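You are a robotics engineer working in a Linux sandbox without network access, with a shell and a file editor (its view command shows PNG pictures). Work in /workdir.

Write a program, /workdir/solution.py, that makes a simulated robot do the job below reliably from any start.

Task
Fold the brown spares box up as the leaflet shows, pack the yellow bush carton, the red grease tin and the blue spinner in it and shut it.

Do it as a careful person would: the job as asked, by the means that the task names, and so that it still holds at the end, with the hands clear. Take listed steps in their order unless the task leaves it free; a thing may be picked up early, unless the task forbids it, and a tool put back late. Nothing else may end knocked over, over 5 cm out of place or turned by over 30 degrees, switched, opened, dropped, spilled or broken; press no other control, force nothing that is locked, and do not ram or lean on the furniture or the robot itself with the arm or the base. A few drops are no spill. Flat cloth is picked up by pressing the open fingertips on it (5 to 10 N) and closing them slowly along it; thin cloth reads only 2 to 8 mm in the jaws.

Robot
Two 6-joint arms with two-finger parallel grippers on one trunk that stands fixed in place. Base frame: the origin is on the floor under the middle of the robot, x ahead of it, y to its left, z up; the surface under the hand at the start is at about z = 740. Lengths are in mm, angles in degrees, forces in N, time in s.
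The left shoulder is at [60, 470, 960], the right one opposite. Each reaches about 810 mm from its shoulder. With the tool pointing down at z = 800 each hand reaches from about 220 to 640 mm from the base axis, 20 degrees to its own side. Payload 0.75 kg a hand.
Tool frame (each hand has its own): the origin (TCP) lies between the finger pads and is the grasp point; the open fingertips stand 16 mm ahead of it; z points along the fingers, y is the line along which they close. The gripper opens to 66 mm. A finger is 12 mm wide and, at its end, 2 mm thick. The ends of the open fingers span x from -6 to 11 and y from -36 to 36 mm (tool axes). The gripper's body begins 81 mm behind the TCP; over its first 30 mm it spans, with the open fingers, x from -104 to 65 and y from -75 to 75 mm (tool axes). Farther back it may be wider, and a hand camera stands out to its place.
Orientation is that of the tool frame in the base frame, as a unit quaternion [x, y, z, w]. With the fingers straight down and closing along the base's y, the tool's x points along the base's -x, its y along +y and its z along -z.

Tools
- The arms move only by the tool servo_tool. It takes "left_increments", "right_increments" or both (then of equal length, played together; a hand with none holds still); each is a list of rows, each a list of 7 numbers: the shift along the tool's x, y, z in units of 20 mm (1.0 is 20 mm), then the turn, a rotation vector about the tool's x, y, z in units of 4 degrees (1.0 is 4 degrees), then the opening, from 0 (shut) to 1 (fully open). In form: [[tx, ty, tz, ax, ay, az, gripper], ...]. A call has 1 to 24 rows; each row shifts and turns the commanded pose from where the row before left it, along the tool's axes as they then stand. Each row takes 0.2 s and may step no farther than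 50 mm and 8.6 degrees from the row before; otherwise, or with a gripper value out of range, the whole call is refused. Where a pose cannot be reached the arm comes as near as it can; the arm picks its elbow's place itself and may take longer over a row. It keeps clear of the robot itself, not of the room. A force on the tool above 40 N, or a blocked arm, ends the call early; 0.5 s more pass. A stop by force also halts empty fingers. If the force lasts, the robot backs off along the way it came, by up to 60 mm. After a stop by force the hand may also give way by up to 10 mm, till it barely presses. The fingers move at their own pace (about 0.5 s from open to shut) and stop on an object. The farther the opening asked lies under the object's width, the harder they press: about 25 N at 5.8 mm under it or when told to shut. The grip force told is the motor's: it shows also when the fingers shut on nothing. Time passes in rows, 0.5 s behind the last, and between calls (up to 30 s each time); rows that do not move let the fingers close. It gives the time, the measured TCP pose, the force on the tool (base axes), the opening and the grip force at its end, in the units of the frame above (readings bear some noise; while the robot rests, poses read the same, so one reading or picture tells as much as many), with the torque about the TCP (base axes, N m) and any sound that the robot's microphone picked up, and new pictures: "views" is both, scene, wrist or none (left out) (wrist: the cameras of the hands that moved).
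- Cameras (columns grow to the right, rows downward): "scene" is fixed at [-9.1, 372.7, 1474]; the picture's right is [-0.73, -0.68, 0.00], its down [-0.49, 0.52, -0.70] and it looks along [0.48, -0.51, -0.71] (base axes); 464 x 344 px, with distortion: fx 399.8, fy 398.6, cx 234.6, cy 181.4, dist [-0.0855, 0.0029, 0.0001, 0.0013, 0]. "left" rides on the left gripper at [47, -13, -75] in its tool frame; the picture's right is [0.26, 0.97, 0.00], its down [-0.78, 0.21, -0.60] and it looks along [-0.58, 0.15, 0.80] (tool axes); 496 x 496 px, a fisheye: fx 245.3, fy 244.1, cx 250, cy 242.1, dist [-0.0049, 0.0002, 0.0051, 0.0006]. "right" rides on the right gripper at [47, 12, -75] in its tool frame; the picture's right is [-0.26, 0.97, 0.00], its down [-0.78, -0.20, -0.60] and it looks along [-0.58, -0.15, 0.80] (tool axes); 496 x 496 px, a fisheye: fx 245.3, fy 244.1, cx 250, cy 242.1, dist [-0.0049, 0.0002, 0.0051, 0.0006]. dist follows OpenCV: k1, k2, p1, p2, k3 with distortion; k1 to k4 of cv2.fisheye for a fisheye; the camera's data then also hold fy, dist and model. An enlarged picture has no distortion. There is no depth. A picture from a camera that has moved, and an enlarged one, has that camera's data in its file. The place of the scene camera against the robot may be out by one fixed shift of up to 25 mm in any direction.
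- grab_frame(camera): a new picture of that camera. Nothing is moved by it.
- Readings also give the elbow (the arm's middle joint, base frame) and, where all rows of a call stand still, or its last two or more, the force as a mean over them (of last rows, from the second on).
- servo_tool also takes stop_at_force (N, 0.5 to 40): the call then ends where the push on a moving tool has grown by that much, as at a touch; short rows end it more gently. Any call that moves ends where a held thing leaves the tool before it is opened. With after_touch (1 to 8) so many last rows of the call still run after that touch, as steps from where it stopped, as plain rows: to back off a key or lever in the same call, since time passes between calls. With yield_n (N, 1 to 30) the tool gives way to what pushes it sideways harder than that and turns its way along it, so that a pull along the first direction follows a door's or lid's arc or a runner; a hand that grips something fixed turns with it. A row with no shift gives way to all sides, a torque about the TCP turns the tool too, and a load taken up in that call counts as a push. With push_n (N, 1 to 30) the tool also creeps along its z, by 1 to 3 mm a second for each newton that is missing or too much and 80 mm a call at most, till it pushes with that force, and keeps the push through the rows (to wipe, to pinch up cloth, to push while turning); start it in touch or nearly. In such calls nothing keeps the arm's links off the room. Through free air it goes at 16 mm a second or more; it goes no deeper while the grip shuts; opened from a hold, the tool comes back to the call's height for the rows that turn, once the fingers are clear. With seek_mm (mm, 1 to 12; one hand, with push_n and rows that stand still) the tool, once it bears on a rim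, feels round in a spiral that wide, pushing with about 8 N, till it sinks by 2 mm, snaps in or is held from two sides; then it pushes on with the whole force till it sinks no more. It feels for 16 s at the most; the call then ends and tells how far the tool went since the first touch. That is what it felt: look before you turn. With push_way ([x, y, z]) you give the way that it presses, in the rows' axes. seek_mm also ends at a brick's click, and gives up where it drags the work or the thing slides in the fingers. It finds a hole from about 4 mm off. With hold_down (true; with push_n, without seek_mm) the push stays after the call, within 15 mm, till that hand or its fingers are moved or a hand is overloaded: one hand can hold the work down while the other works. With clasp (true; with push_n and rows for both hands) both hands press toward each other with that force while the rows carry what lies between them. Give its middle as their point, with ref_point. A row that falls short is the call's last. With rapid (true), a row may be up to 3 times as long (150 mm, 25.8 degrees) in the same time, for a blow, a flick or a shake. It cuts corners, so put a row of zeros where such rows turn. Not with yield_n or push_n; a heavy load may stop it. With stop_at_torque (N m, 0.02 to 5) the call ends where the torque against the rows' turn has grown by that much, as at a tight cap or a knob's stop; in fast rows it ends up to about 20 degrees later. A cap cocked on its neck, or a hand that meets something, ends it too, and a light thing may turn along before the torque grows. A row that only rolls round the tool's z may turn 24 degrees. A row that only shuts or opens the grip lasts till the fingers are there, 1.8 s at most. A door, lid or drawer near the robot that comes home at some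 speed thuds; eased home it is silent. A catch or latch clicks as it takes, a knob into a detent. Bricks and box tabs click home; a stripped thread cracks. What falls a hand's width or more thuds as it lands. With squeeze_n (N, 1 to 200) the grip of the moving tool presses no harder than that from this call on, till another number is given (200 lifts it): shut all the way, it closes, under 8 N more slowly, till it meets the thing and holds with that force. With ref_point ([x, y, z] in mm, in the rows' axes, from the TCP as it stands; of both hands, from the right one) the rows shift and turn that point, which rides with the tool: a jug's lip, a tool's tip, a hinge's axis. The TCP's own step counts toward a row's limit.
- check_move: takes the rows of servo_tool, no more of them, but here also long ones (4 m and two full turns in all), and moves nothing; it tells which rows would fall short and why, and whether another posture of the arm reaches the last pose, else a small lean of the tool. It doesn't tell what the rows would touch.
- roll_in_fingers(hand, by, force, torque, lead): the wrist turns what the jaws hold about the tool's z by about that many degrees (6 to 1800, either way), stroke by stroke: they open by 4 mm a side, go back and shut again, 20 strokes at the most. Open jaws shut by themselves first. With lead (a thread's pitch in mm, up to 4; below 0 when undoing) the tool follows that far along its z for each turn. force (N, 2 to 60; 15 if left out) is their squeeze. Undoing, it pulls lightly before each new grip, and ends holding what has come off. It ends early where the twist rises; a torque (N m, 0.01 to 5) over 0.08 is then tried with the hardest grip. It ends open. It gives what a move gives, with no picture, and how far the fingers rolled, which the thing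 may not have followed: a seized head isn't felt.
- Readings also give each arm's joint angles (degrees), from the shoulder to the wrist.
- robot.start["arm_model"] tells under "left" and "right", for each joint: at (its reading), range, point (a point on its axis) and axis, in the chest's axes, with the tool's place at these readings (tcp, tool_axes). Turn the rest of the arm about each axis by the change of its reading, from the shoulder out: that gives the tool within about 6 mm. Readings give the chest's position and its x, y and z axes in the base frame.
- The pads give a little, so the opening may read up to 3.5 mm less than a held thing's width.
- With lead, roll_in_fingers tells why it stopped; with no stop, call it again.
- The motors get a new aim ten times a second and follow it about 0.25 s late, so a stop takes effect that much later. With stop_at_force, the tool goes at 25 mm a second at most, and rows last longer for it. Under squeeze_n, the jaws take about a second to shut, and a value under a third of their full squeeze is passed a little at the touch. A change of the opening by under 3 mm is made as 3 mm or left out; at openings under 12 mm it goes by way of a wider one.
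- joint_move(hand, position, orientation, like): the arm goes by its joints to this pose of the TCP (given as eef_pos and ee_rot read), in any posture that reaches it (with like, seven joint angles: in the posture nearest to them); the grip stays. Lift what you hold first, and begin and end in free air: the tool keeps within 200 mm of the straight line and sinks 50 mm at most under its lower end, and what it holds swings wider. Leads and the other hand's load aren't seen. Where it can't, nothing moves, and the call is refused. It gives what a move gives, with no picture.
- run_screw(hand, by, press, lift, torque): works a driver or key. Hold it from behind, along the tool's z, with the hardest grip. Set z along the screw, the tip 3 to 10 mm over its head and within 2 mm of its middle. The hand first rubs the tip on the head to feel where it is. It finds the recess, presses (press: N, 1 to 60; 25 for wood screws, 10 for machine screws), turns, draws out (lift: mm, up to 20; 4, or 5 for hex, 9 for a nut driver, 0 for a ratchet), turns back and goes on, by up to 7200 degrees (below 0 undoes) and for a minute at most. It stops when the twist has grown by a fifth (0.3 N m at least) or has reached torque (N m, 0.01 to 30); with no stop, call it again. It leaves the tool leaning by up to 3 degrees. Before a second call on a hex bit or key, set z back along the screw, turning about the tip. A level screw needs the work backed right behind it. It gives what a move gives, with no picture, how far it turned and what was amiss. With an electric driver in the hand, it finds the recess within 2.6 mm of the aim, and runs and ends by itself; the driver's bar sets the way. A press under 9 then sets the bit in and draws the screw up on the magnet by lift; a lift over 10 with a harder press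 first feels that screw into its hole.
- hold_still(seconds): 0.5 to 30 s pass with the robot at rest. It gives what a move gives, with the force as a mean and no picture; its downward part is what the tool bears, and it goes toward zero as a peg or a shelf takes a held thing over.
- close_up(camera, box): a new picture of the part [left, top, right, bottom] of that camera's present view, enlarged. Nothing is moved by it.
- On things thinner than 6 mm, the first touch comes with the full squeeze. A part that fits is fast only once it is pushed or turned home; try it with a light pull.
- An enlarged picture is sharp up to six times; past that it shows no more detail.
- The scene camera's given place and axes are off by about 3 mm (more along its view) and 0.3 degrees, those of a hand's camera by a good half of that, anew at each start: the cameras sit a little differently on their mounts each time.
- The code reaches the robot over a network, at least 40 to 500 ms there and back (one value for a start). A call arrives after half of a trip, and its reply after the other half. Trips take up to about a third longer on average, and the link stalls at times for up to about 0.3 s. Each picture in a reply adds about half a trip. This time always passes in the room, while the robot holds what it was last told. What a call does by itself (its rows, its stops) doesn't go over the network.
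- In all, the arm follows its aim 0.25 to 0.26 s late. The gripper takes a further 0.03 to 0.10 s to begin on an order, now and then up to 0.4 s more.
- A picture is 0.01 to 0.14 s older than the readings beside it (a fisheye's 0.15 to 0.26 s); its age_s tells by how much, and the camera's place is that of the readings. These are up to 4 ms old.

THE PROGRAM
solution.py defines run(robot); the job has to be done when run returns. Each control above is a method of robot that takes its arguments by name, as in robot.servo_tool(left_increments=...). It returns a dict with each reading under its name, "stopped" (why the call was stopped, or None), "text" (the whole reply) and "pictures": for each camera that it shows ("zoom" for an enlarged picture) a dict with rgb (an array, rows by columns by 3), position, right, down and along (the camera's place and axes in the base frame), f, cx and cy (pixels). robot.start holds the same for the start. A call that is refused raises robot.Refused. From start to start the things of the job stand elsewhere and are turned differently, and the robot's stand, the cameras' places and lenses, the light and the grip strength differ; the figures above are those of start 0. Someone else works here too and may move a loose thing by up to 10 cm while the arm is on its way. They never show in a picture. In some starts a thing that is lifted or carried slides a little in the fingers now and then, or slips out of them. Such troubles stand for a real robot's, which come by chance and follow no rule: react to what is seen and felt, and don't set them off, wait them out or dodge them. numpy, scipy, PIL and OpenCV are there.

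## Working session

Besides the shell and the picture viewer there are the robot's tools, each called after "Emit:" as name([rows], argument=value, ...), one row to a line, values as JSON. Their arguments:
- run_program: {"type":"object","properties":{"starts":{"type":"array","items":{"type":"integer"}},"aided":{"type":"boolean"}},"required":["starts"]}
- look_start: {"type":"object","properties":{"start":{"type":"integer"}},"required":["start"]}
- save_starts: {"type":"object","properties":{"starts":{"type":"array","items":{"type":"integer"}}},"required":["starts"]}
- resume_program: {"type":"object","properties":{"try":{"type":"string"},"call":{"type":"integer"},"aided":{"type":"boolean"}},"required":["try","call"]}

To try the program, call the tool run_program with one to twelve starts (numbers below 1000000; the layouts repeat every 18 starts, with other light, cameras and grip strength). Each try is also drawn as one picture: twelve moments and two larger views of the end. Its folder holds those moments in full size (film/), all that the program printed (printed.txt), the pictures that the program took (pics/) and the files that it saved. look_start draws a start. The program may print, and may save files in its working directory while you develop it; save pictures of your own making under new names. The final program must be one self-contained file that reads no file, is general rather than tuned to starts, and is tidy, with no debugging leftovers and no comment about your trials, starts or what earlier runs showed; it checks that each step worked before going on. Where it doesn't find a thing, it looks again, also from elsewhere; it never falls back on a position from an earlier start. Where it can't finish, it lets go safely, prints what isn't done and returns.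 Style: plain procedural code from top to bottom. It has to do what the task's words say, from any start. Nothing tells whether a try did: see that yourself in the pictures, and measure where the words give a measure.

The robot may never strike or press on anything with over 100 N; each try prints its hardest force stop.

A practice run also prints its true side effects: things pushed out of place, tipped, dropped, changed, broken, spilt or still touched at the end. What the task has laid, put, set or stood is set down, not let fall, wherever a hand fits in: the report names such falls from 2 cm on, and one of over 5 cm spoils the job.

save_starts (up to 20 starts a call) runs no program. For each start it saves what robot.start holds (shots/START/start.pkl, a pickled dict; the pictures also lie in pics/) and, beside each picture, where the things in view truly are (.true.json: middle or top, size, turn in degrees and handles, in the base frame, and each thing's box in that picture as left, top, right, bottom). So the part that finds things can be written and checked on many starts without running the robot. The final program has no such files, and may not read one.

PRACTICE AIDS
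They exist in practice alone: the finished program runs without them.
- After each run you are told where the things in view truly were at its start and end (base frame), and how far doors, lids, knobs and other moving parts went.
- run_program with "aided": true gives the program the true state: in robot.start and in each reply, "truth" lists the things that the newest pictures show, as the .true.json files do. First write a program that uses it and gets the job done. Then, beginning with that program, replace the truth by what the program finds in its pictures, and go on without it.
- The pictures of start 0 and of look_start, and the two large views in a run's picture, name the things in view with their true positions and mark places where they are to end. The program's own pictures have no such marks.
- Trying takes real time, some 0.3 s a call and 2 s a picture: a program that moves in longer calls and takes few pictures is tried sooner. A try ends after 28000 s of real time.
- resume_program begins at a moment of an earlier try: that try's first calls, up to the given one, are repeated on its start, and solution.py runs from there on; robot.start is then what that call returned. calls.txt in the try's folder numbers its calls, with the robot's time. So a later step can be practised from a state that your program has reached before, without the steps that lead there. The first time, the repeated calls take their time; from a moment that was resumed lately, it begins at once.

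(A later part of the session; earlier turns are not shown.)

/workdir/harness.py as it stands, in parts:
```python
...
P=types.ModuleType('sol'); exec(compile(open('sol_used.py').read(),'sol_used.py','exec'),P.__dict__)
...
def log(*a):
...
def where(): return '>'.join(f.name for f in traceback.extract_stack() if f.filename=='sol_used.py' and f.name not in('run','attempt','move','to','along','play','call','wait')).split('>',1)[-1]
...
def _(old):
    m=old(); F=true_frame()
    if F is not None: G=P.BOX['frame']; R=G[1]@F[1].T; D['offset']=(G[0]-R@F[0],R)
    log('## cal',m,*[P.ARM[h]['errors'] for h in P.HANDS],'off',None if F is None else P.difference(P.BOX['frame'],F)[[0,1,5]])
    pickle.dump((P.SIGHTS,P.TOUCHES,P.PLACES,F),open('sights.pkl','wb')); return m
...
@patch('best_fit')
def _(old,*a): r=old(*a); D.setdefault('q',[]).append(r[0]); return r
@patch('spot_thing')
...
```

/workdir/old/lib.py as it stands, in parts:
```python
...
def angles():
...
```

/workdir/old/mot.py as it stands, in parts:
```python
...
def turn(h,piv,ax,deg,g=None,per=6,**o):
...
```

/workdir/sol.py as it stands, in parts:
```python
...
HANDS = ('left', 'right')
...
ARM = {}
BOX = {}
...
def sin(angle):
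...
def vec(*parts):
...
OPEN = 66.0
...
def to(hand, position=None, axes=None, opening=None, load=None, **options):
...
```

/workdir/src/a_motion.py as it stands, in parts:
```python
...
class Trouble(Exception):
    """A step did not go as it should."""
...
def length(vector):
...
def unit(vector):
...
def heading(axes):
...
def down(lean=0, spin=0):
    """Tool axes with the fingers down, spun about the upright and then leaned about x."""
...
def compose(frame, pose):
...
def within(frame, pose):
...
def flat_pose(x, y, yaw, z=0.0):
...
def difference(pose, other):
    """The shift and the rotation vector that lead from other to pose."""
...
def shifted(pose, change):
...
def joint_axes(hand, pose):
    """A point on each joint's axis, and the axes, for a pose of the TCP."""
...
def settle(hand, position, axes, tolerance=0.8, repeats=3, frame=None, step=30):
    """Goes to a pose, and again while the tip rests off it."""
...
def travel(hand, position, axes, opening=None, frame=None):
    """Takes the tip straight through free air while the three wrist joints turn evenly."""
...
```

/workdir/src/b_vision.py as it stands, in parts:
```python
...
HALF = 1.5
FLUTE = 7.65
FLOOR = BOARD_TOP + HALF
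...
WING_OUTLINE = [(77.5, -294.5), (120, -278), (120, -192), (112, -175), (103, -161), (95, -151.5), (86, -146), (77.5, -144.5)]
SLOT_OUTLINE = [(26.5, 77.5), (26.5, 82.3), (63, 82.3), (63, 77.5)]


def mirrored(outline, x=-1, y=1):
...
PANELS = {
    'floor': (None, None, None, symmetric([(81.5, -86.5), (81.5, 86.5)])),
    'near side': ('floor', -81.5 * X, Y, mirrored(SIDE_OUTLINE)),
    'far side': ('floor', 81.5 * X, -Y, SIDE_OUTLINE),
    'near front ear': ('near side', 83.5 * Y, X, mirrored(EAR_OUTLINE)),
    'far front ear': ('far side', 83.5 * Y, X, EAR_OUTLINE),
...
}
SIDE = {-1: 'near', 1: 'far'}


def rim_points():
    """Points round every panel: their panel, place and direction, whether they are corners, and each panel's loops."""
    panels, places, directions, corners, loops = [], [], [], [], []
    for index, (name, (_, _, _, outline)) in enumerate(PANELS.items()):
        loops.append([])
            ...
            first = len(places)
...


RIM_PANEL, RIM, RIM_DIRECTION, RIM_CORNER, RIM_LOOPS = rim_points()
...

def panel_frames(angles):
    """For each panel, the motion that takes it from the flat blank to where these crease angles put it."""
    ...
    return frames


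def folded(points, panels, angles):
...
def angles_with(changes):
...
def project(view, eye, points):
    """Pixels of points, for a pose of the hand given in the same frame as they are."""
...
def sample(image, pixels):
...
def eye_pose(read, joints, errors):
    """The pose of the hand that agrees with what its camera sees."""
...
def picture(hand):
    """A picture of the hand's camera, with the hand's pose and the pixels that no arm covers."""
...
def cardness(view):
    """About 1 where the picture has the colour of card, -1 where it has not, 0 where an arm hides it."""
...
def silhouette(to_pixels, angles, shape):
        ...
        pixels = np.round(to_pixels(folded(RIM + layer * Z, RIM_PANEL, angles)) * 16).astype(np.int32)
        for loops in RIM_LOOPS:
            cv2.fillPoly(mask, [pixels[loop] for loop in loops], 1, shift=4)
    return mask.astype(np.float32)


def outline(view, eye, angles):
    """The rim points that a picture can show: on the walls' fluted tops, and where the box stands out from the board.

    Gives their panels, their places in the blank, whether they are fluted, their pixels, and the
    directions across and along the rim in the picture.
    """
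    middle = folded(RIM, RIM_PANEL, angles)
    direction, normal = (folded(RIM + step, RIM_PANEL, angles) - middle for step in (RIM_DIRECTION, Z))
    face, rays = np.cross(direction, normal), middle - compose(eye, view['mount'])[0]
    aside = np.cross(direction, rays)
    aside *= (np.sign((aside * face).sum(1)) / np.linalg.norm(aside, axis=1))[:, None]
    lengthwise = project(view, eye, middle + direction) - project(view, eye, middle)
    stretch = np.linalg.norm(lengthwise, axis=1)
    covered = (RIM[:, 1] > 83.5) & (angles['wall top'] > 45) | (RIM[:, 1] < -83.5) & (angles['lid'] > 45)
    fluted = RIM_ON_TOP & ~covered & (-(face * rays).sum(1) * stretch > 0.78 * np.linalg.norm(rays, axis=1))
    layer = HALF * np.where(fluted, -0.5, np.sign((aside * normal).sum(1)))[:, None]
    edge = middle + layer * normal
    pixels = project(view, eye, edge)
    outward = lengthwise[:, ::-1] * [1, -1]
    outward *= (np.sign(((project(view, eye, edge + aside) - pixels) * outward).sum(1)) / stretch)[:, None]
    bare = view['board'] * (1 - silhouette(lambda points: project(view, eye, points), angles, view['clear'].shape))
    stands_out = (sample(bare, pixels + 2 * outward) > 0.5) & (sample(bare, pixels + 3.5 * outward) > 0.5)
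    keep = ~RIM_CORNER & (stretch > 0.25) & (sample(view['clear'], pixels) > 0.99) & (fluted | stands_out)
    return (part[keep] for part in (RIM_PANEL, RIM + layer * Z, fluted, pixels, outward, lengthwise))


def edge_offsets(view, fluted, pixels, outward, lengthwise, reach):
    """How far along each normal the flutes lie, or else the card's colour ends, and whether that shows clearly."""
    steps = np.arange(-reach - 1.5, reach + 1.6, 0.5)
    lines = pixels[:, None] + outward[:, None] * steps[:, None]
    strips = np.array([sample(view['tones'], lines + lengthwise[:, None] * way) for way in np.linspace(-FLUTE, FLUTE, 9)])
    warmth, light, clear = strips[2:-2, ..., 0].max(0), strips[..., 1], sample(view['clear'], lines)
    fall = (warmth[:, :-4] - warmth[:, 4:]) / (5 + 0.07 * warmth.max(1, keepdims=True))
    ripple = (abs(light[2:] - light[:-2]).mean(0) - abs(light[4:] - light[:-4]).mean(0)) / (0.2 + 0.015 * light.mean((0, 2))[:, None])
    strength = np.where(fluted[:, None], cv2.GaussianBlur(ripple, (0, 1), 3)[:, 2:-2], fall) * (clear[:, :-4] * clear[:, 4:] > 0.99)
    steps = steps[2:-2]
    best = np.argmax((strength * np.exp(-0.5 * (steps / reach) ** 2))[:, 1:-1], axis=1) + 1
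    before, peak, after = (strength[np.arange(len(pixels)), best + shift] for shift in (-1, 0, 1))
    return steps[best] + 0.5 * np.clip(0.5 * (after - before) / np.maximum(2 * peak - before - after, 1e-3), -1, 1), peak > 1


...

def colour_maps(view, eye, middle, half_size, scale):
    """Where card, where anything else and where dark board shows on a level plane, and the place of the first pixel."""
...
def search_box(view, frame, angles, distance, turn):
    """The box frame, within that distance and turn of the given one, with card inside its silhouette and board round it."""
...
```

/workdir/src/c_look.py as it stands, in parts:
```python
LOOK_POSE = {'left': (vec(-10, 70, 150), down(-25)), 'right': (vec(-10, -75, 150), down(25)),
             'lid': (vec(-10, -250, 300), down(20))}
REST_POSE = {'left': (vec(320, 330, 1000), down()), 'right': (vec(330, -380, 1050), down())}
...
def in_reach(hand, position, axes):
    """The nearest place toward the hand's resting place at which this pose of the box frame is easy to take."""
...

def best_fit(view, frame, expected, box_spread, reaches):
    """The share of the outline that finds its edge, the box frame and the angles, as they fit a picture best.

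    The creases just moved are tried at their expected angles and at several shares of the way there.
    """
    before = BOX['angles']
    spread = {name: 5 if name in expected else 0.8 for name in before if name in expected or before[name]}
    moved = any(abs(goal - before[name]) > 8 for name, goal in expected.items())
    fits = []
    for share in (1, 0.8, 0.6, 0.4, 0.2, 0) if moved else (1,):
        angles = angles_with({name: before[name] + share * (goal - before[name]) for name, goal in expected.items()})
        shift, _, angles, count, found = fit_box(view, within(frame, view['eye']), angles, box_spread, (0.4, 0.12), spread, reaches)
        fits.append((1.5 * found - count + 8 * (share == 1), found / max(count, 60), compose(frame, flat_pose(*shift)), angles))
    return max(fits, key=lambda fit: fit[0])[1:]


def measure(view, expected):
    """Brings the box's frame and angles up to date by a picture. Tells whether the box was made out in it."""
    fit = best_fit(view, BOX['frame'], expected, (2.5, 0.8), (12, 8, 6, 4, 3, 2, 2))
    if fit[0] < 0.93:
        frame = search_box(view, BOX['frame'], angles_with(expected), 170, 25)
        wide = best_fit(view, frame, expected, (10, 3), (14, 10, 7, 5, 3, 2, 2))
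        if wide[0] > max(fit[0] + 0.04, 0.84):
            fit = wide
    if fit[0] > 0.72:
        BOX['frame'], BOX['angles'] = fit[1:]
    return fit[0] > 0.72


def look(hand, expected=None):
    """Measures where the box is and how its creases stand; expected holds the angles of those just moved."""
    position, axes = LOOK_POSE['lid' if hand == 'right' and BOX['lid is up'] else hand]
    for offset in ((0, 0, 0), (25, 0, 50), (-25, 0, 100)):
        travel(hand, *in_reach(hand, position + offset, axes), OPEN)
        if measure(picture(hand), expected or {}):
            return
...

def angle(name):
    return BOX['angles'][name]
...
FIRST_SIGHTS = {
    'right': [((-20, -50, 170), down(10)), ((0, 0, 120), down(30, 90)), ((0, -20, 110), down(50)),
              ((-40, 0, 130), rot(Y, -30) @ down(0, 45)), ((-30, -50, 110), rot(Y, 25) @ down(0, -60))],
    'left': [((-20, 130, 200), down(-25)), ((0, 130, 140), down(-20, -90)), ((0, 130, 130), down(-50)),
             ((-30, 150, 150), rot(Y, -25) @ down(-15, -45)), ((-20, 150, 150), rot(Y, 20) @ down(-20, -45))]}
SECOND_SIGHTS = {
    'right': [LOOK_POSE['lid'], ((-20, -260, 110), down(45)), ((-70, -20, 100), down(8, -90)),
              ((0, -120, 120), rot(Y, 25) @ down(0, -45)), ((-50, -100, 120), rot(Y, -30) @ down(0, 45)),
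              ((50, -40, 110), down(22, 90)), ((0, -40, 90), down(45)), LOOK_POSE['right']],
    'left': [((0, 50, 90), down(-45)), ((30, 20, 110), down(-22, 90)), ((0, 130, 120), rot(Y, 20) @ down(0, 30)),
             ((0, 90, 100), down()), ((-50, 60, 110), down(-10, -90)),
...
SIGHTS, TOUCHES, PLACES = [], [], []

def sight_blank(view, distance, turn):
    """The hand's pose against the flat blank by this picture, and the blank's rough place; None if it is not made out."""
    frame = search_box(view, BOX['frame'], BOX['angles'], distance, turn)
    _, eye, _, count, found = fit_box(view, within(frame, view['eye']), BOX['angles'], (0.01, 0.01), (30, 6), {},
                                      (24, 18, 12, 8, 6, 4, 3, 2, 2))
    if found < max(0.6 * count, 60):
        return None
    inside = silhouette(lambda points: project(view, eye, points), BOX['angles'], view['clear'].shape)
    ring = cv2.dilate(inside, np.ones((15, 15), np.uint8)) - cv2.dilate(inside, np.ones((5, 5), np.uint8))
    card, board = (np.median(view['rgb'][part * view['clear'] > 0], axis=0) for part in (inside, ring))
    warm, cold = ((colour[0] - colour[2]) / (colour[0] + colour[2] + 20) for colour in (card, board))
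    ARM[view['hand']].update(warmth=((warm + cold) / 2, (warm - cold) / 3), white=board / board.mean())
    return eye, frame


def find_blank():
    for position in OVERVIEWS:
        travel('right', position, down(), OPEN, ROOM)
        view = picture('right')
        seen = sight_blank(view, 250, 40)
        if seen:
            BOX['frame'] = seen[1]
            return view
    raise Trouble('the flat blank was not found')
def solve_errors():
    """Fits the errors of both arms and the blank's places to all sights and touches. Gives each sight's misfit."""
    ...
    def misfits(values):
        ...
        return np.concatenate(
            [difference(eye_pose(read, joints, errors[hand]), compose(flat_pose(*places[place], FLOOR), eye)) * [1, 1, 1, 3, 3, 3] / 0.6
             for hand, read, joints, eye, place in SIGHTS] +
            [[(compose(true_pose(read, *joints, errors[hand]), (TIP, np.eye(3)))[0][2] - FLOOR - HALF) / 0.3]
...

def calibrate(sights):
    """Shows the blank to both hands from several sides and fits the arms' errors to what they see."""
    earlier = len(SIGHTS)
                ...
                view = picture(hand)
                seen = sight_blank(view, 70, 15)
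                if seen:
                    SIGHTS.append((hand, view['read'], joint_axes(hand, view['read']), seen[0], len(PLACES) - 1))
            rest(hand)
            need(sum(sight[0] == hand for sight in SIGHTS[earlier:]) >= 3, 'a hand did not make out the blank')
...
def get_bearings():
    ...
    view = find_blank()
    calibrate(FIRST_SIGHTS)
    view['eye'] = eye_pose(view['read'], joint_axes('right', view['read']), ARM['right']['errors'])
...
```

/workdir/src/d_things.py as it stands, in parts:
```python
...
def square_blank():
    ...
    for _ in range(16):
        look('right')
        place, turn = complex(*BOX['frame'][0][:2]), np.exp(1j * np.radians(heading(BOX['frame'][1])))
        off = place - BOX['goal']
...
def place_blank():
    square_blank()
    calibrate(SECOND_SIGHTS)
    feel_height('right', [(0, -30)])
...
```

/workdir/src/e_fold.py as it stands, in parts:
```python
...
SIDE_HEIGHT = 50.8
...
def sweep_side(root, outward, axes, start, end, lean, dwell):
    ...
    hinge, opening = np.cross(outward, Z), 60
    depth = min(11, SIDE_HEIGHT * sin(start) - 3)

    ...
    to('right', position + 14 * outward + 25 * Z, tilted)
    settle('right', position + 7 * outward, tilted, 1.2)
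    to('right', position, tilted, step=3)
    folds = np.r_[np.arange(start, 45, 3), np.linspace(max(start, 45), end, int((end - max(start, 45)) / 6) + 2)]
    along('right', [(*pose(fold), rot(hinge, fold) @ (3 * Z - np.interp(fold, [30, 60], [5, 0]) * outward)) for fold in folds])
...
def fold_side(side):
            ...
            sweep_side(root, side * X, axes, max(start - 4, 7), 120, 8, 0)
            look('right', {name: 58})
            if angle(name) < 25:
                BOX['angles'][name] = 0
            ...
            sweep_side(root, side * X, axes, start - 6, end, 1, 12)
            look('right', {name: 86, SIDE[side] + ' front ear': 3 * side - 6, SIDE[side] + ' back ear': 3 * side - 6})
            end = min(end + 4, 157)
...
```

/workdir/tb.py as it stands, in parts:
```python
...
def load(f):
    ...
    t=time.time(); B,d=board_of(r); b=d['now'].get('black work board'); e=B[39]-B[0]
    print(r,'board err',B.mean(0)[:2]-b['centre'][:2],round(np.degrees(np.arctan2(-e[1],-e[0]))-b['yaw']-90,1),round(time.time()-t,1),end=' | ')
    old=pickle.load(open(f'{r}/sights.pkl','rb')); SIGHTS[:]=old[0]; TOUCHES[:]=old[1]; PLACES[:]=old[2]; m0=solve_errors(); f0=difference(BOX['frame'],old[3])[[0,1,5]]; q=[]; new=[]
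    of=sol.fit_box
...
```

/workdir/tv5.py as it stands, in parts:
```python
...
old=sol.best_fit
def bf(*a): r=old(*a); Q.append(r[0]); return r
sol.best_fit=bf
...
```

View /workdir/v.png

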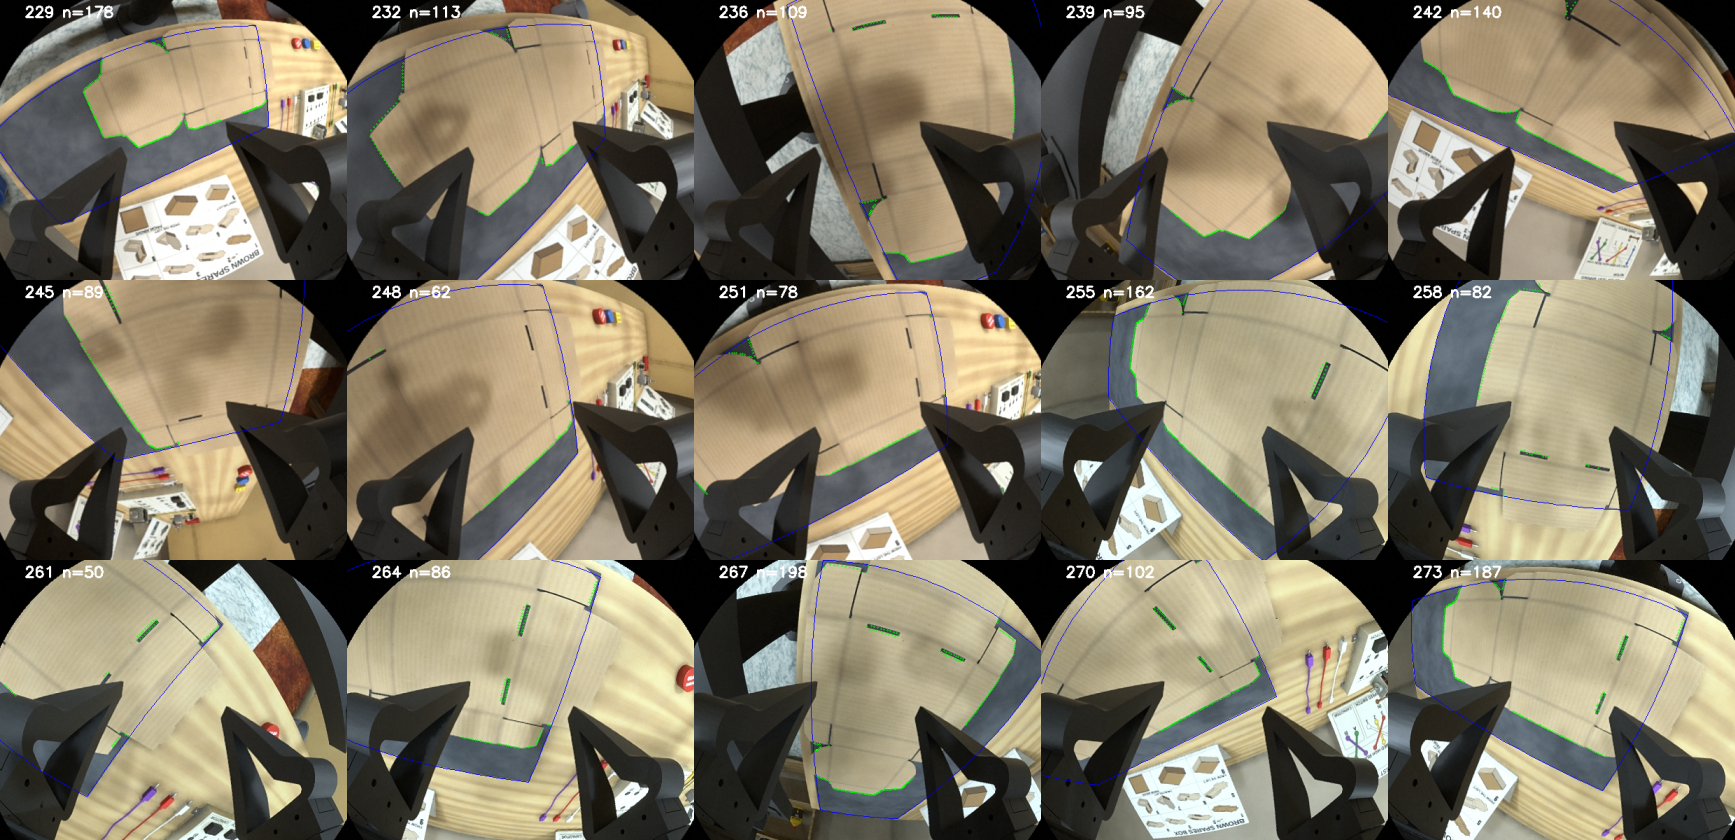

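```bash
cd /workdir; python3 - <<'E'
s=open('src/b_vision.py').read()
s=s.replace("SLOT_OUTLINE = [(26.5, 77.5), (26.5, 82.3), (63, 82.3), (63, 77.5)]\n",
"# the middle lines of the floor's slots and of the cuts beside the ears, on the far half\nSLIT_LINES = [[(27, 79.9), (63, 79.9)], [(83.9, 92), (83.9, 137)], [(83.25, -88), (83.25, -137)]]\n")
a=s.index('def rim_points'); b=s.index('def panel_frames')
s=s[:a]+'''EDGE, FLUTES, SLIT = range(3)


def rim_points():
    """Points round every panel and along the slits: their panel, place, direction and kind, and whether they are corners."""
    lines = [(index, pair, EDGE) for index, (_, _, _, loop) in enumerate(PANELS.values()) for pair in zip(loop, loop[1:] + loop[:1])]
    lines += [(0, mirrored(line, side), SLIT) for line in SLIT_LINES for side in SIDE]
    points = [(index, vec(*start, 0) + vec(*np.subtract(end, start), 0) * share, unit(vec(*np.subtract(end, start), 0)),
               FLUTES if abs(start[0]) > 130 and start[0] == end[0] else kind, share == 0)
              for index, (start, end), kind in lines
              for share in np.linspace(0, 1, int(length(np.subtract(end, start)) / 4) + 1, endpoint=False)]
    return map(np.array, zip(*points))


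RIM_PANEL, RIM, RIM_DIRECTION, RIM_KIND, RIM_CORNER = rim_points()


'''+s[b:]
s=s.replace("SIDE = {-1: 'near', 1: 'far'}\n\n\nEDGE","SIDE = {-1: 'near', 1: 'far'}\nEDGE")
s=s.replace('''        for loops in RIM_LOOPS:
            cv2.fillPoly(mask, [pixels[loop] for loop in loops], 1, shift=4)
''','''        for panel in range(len(PANELS)):
            cv2.fillPoly(mask, [pixels[(RIM_PANEL == panel) & (RIM_KIND != SLIT)]], 1, shift=4)
''')
a=s.index('def outline(view'); b=s.index('def colour_maps')
s=s[:a]+'''def outline(view, eye, angles):
    """The rim points that a picture can show: open slits, the walls' fluted tops, and where the box stands out from the board.

    Gives their panels, their places in the blank, their kinds, their pixels, and the directions across
    and along the rim in the picture.
    """
    middle = folded(RIM, RIM_PANEL, angles)
    direction, normal = (folded(RIM + step, RIM_PANEL, angles) - middle for step in (RIM_DIRECTION, Z))
    face, rays = np.cross(direction, normal), middle - compose(eye, view['mount'])[0]
    rays /= np.linalg.norm(rays, axis=1, keepdims=True)
    aside = np.cross(direction, rays)
    aside *= np.copysign(1 / np.linalg.norm(aside, axis=1), (aside * face).sum(1))[:, None]
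    lengthwise = project(view, eye, middle + direction) - project(view, eye, middle)
    stretch = np.linalg.norm(lengthwise, axis=1)
    covered = (RIM[:, 1] > 83.5) & (angles['wall top'] > 45) | (RIM[:, 1] < -83.5) & (angles['lid'] > 45)
    kinds = np.where((RIM_KIND == FLUTES) & (covered | (-(face * rays).sum(1) * stretch < 0.78)), EDGE, RIM_KIND)
    layer = HALF * np.choose(kinds, [np.sign((aside * normal).sum(1)), -0.5, 1])[:, None]
    edge = middle + layer * normal
    pixels = project(view, eye, edge)
    outward = lengthwise[:, ::-1] * [1, -1]
    outward *= np.copysign(1 / stretch, ((project(view, eye, edge + aside) - pixels) * outward).sum(1))[:, None]
    bare = view['board'] * (1 - silhouette(lambda points: project(view, eye, points), angles, view['clear'].shape))
    stands_out = (sample(bare, pixels + 2 * outward) > 0.5) & (sample(bare, pixels + 3.5 * outward) > 0.5)
    side, ear = (np.where(RIM[:, 0] < 0, angles['near ' + name], angles['far ' + name]) for name in ('side', 'front ear'))
    gaping = np.where(abs(RIM[:, 0]) > 80, side < 5, ear < 30) & (stretch * rays[:, 2] < -0.4)
    keep = ~RIM_CORNER & (stretch > 0.25) & (sample(view['clear'], pixels) > 0.99) & np.choose(kinds, [stands_out, True, gaping])
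    return (part[keep] for part in (RIM_PANEL, RIM + layer * Z, kinds, pixels, outward, lengthwise))


def edge_offsets(view, kinds, pixels, outward, lengthwise, reach):
    """How far along each normal the card's colour ends, the flutes lie or the slit is, and whether that shows clearly."""
    steps = np.arange(-reach - 4.5, reach + 4.6, 0.5)
    lines = pixels[:, None] + outward[:, None] * steps[:, None]
    strips = np.array([sample(view['tones'], lines + lengthwise[:, None] * way) for way in np.linspace(-FLUTE, FLUTE, 9)])
    warmth, light, clear = strips[2:-2, ..., 0].max(0), strips[..., 1], sample(view['clear'], lines)
    brightness = light.mean((0, 2))[:, None]
    fall = (warmth[:, 6:-10] - warmth[:, 10:-6]) / (5 + 0.07 * warmth.max(1, keepdims=True))
    ripple = cv2.GaussianBlur(abs(light[2:] - light[:-2]).mean(0) - abs(light[4:] - light[:-4]).mean(0), (0, 1), 3)
    smooth = cv2.GaussianBlur(light[3:-3].mean(0), (0, 1), 3)
    dip = np.minimum(smooth[:, :-16], smooth[:, 16:]) - smooth[:, 8:-8]
    strength = np.choose(kinds[:, None], [fall, ripple[:, 8:-8] / (0.2 + 0.015 * brightness), dip / (0.07 * brightness + 1)])
    strength *= clear[:, 6:-10] * clear[:, 10:-6] > 0.99
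    steps = steps[8:-8]
    best = np.argmax((strength * np.exp(-0.5 * (steps / reach) ** 2))[:, 1:-1], axis=1) + 1
    before, peak, after = (strength[np.arange(len(pixels)), best + shift] for shift in (-1, 0, 1))
    return steps[best] + 0.5 * np.clip(0.5 * (after - before) / np.maximum(2 * peak - before - after, 1e-3), -1, 1), peak > 1


def fit_box(view, frame, angles, box_spread, hand_spread, angle_spread, reaches):
    """Moves the box, the hand and some creases, each within its spread, till the outline lies on the picture's edges.

    Gives the box's frame and angles, the hand's pose in that frame and its variance, and the counts of
    outline points that are in view and that found their edge.
    """
    eye = within(frame, view['eye'])
    spread = np.r_[np.repeat(box_spread, [2, 1]), np.repeat(hand_spread, 3), 0.3, list(angle_spread.values())]
    change = np.zeros(len(spread))

    def state(values):
        return (within(flat_pose(*values[:3]), shifted(eye, values[3:9])),
                {**angles, **{name: angles[name] + value for name, value in zip(angle_spread, values[10:])}})

    def misses(values):
        pose, bent = state(values)
        return ((project(view, pose, folded(points, panels, bent)) - edges) * outward).sum(1) + values[9] * (kinds == EDGE)

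    for reach in reaches:
        panels, points, kinds, pixels, outward, lengthwise = outline(view, *state(change))
        if len(points) < 20:
            return {'frame': frame, 'angles': angles, 'count': 20, 'found': 0}
        offsets, found = edge_offsets(view, kinds, pixels, outward, lengthwise, reach)
        edges = pixels + outward * offsets[:, None]
        miss = misses(change)
        slopes = np.stack([(misses(change + 0.01 * step) - miss) / 0.01 for step in np.eye(len(change))], axis=1)
        step = np.zeros(len(change))
        for _ in range(5):
            weights = 0.3 * found / (1 + ((miss + slopes @ step) / max(reach / 3, 1.2)) ** 2) ** 2
            variance = np.linalg.inv((slopes.T * weights) @ slopes + np.diag(spread ** -2.0))
            step = -variance @ ((slopes.T * weights) @ miss + change / spread ** 2)
        change += step
    return {'frame': compose(frame, flat_pose(*change[:3])), 'angles': state(change)[1], 'eye': state(change)[0],
            'variance': variance[3:9, 3:9], 'count': len(points), 'found': (found & (abs(misses(change)) < 1.5)).sum()}


def share_found(fit):
    return fit['found'] / max(fit['count'], 50)


'''+s[b:]
open('src/b_vision.py','w').write(s)

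s=open('src/c_look.py').read()
a=s.index('def best_fit'); b=s.index('def angle(')
s=s[:a]+'''def best_fit(view, frame, expected, box_spread, reaches):
    """The best fit to a picture; the creases just moved are tried at their expected angles and part of the way there."""
    before = BOX['angles']
    spread = {name: 5 if name in expected else 0.8 for name in before if name in expected or before[name]}
    moved = any(abs(goal - before[name]) > 8 for name, goal in expected.items())
    fits = [fit_box(view, frame, angles_with({name: before[name] + share * (goal - before[name]) for name, goal in expected.items()}),
                    box_spread, (0.4, 0.12), spread, reaches) for share in ((1, 0.8, 0.6, 0.4, 0.2, 0) if moved else (1,))]
    return max(fits, key=lambda fit: 1.5 * fit['found'] - fit['count'] + 8 * (fit is fits[0]))


def measure(view, expected):
    """Brings the box's frame and angles up to date by a picture. Tells whether the box was made out in it."""
    fit = best_fit(view, BOX['frame'], expected, (4, 1.2), (12, 8, 6, 4, 3, 2, 2))
    if share_found(fit) < 0.95:
        frame = search_box(view, BOX['frame'], angles_with(expected), 170, 25)
        wide = best_fit(view, frame, expected, (10, 3), (14, 10, 7, 5, 3, 2, 2))
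        if share_found(wide) > max(share_found(fit) + 0.03, 0.84):
            fit = wide
    if share_found(fit) < 0.72:
        return False
    BOX.update(frame=fit['frame'], angles=fit['angles'])
    return True


def look(hand, expected=None, viewpoint=None):
    """Measures where the box is and how its creases stand; expected holds the angles of those just moved."""
    position, axes = LOOK_POSE[viewpoint or ('lid' if hand == 'right' and BOX['lid is up'] else hand)]
    for offset in ((0, 0, 0), (25, 0, 50), (-25, 0, 100)):
        travel(hand, *in_reach(hand, position + offset, axes), OPEN)
        if measure(picture(hand), expected or {}):
            return
    raise Trouble('the box could not be made out')


'''+s[b:]
s=s.replace("""             'lid': (vec(-10, -250, 300), down(20))}""","""             'near side': (vec(-10, -75, 150), down(25)), 'far side': (vec(85, -70, 110), down(15, 90)),
             'lid': (vec(-10, -250, 300), down(20))}""")
a=s.index('def sight_blank'); b=s.index('def find_blank')
s=s[:a]+'''def sight_blank(view, distance, turn):
    """The fit of the hand's pose against the flat blank, or None; the blank is sought within that distance and turn."""
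    frame = search_box(view, BOX['frame'], BOX['angles'], distance, turn) if distance else BOX['frame']
    fit = fit_box(view, frame, BOX['angles'], (0.01, 0.01), (30, 6) if distance else (5, 1.5), {},
                  (24, 18, 12, 8, 6, 4, 3, 2, 2)[0 if distance else 2:])
    return fit if share_found(fit) > 0.6 else None


def learn_colours(view, fit):
    """Notes how the card and the grey board look to this hand's camera."""
    inside = silhouette(lambda points: project(view, fit['eye'], points), BOX['angles'], view['clear'].shape)
    ring = cv2.dilate(inside, np.ones((15, 15), np.uint8)) - cv2.dilate(inside, np.ones((5, 5), np.uint8))
    card, board = (np.median(view['rgb'][part * view['clear'] > 0], axis=0) for part in (inside, ring * (cardness(view) < 0)))
    warm, cold = ((colour[0] - colour[2]) / (colour[0] + colour[2] + 20) for colour in (card, board))
    ARM[view['hand']].update(warmth=((warm + cold) / 2, (warm - cold) / 3), white=board / board.mean())


'''+s[b:]
s=s.replace('''        seen = sight_blank(view, 250, 40)
        if seen:
            BOX['frame'] = seen[1]
''','''        fit = sight_blank(view, 250, 40)
        if fit:
            learn_colours(view, fit)
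            BOX['frame'] = fit['frame']
''')
s=s.replace('''            [difference(eye_pose(read, joints, errors[hand]), compose(flat_pose(*places[place], FLOOR), eye)) * [1, 1, 1, 3, 3, 3] / 0.6
             for hand, read, joints, eye, place in SIGHTS] +''','''            [weights @ difference(within(flat_pose(*places[place], FLOOR), eye_pose(read, joints, errors[hand])), eye)
             for hand, read, joints, eye, weights, place in SIGHTS] +''')
s=s.replace('''def calibrate(sights):
    """Shows the blank to both hands from several sides and fits the arms' errors to what they see."""''','''def note_sight(view, fit):
    weights = np.linalg.cholesky(np.linalg.inv(fit['variance'] + np.diag(np.repeat([0.5, 0.15], 3) ** 2))).T
    SIGHTS.append((view['hand'], view['read'], joint_axes(view['hand'], view['read']), fit['eye'], weights, len(PLACES) - 1))


def calibrate(sights, doubt):
    """Shows the blank, whose place is known within doubt, to both hands from several sides, and fits the arms' errors."""''')
s=s.replace('''                seen = sight_blank(view, 70, 15)
                if seen:
                    SIGHTS.append((hand, view['read'], joint_axes(hand, view['read']), seen[0], len(PLACES) - 1))
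''','''                fit = sight_blank(view, doubt, 15)
                if fit:
                    note_sight(view, fit)
                    if 'white' not in ARM[hand]:
                        learn_colours(view, fit)
''')
s=s.replace("calibrate(FIRST_SIGHTS)","calibrate(FIRST_SIGHTS, 70)")
open('src/c_look.py','w').write(s)
s=open('src/d_things.py').read()
s=s.replace("calibrate(SECOND_SIGHTS)","calibrate(SECOND_SIGHTS, 0)")
open('src/d_things.py','w').write(s)

s=open('src/e_fold.py').read()
s=s.replace("depth = min(11, SIDE_HEIGHT * sin(start) - 3)","depth = min(11, SIDE_HEIGHT * sin(start) - 1.5)")
s=s.replace('''    settle('right', position + 7 * outward, tilted, 1.2)
    to('right', position, tilted, step=3)
''','''    settle('right', position + 9 * outward, tilted, 1.5, 1)
    settle('right', position + 3 * outward, tilted, 1.2, 2, step=3)
    to('right', position, tilted, load=-3 * outward, step=2, rest=2)
''')
s=s.replace('''            look('right')
        elif start < 45:''','''            look('right', viewpoint=name)
        elif start < 45:''')
s=s.replace('''look('right', {name: 58})
            if angle(name) < 25:''','''look('right', {name: 58}, name)
            if angle(name) < 38:''')
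s=s.replace("SIDE[side] + ' back ear': 3 * side - 6})","SIDE[side] + ' back ear': 3 * side - 6}, name)")
open('src/e_fold.py','w').write(s)
s=open('harness.py').read().replace("append(r[0]); return r","append(P.share_found(r)); return r")
s=s.replace("log('## cal',m,*[P.ARM[h]['errors'] for h in P.HANDS],","log('## cal',len(m),m.mean().round(1),np.sort(m)[-3:],")
open('harness.py','w').write(s)
s=open('tv5.py').read().replace("Q.append(r[0])","Q.append(share_found(r))"); open('tv5.py','w').write(s)
s=open('tb.py').read()
a=s.index("    old=pickle.load")
s=s[:a]+'''    old=pickle.load(open(f'{r}/sights.pkl','rb')); SIGHTS[:]=[]; TOUCHES[:]=old[1][:1]; PLACES[:]=old[2][:1]; q=[]; k=0; keep={h:dict(ARM[h]) for h in HANDS}; last=None
    for f in sorted(glob.glob(f'{r}/view_*.pkl')):
        d=pickle.load(open(f,'rb'))
        if 'calibrate' not in d['where']: continue
        n=int(f[-8:-4])
        if last and n-last>12 and k: break
        if n>60 and not k: k=1; solve_errors(); PLACES.append(vec(*d['frame'][0][:2],heading(d['frame'][1])))
        last=n; BOX['board']=B if k else None; d=load(f); v=d['view']; BOX.update(frame=d['frame'],angles=d['angles']); s=sight_blank(v,0 if k else 70,15); q.append(share_found(s) if s else 0)
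        if s: note_sight(v,s)
    m1=solve_errors(); F=d['own'] if d['offset'] is None else within(d['offset'],d['own'])
    print(len(q),len(SIGHTS),'misfit',m1.mean().round(2),np.sort(m1)[-3:],'off',difference(BOX['frame'],F)[[0,1,5]],'ratio',np.percentile(q,[0,10,50])*100)
'''
open('tb.py','w').write(s)
E
sh build.sh; (OMP_NUM_THREADS=1 python3 tb.py '089_start[05]' '089_start14' '091_*' '090_start1*' 2>&1| sed 's/runs.//; s/misfit//; s/board err//' | cut -c1-170 > /tmp/o1) & OMP_NUM_THREADS=1 python3 tv5.py 089_start14 089_start5 091_start2 090_start15 | cut -c1-150; wait; cat /tmp/o1
```

```text
runs/089_start14
   265 r fold_side>look True [98.9] [0.  0.9 0.1] sN=16(19)
   435 r raise_front>lo True [96.4] [-0.5 -0.2  0.3] fw=8(3)
   605 r fold_wing>look True [95.9] [-2.4  1.6  0.4]
   mean [-0.8  0.1  0.2] std [0.6 0.6 0.1] 42 14
runs/089_start5
   454 r raise_front>lo True [86.6 85.4] [-0.5  0.6  0.1] fw=6(3)
   mean [-0.2  0.1  0. ] std [0.6 0.5 0.1] 44 12
runs/090_start15
   mean [ 0.5  0.1 -0.1] std [0.3 0.2 0.2] 14 2
runs/091_start2
   226 r square_blank>l True [95.3] [ 2.3  0.5 -0.1]
   mean [ 1.   0.3 -0.2] std [0.9 0.2 0.1] 6 2
089_start0  [3.3 6.3] 0.5 0.4 | 25 25  0.38 [0.6 0.6 0.7] off [4.9 3.6 1.8] ratio [87.1 89.4 97.4]
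089_start14  [6.2 9.4] -0.5 0.5 | 25 25  0.43 [0.6 0.6 0.8] off [12.2  2.9  0.6] ratio [96.7 98.1 98.9]
089_start5  [ 6.3 -3.1] -0.5 0.2 | 25 24  0.41 [0.7 0.8 0.9] off [15.6 -8.5  0.7] ratio [ 0.  96.  98.7]
090_start1  [3.7 5. ] 0.0 0.3 | 10 10  0.45 [0.6 0.6 0.6] off [ 67.6 -98.6   3.1] ratio [96.6 97.8 98.9]
090_start10  [-1.   6.4] 1.5 0.2 | 10 10  0.54 [0.7 0.8 0.9] off [29.7 -6.   4.5] ratio [97.3 98.2 98.9]
090_start12  [0.3 9.4] 2.0 0.2 | 10 10  0.35 [0.4 0.5 0.5] off [7.1 7.1 1.4] ratio [97.1 97.7 98.8]
090_start15  [-0.3  9.1] 1.5 0.3 | 10 10  0.39 [0.5 0.5 0.6] off [ 81.3 -78.9   4.1] ratio [94.8 95.4 98.2]
091_start12  [1.1 9.8] 2.0 0.2 | 25 25  0.44 [0.6 0.6 0.6] off [13.4  1.2  2.7] ratio [97.4 97.5 98.8]
091_start2  [0.8 0.4] -0.5 0.2 | 25 24  0.45 [0.7 0.9 1. ] off [-2.3 -0.9  0.2] ratio [ 0.  74.  96.3]
```

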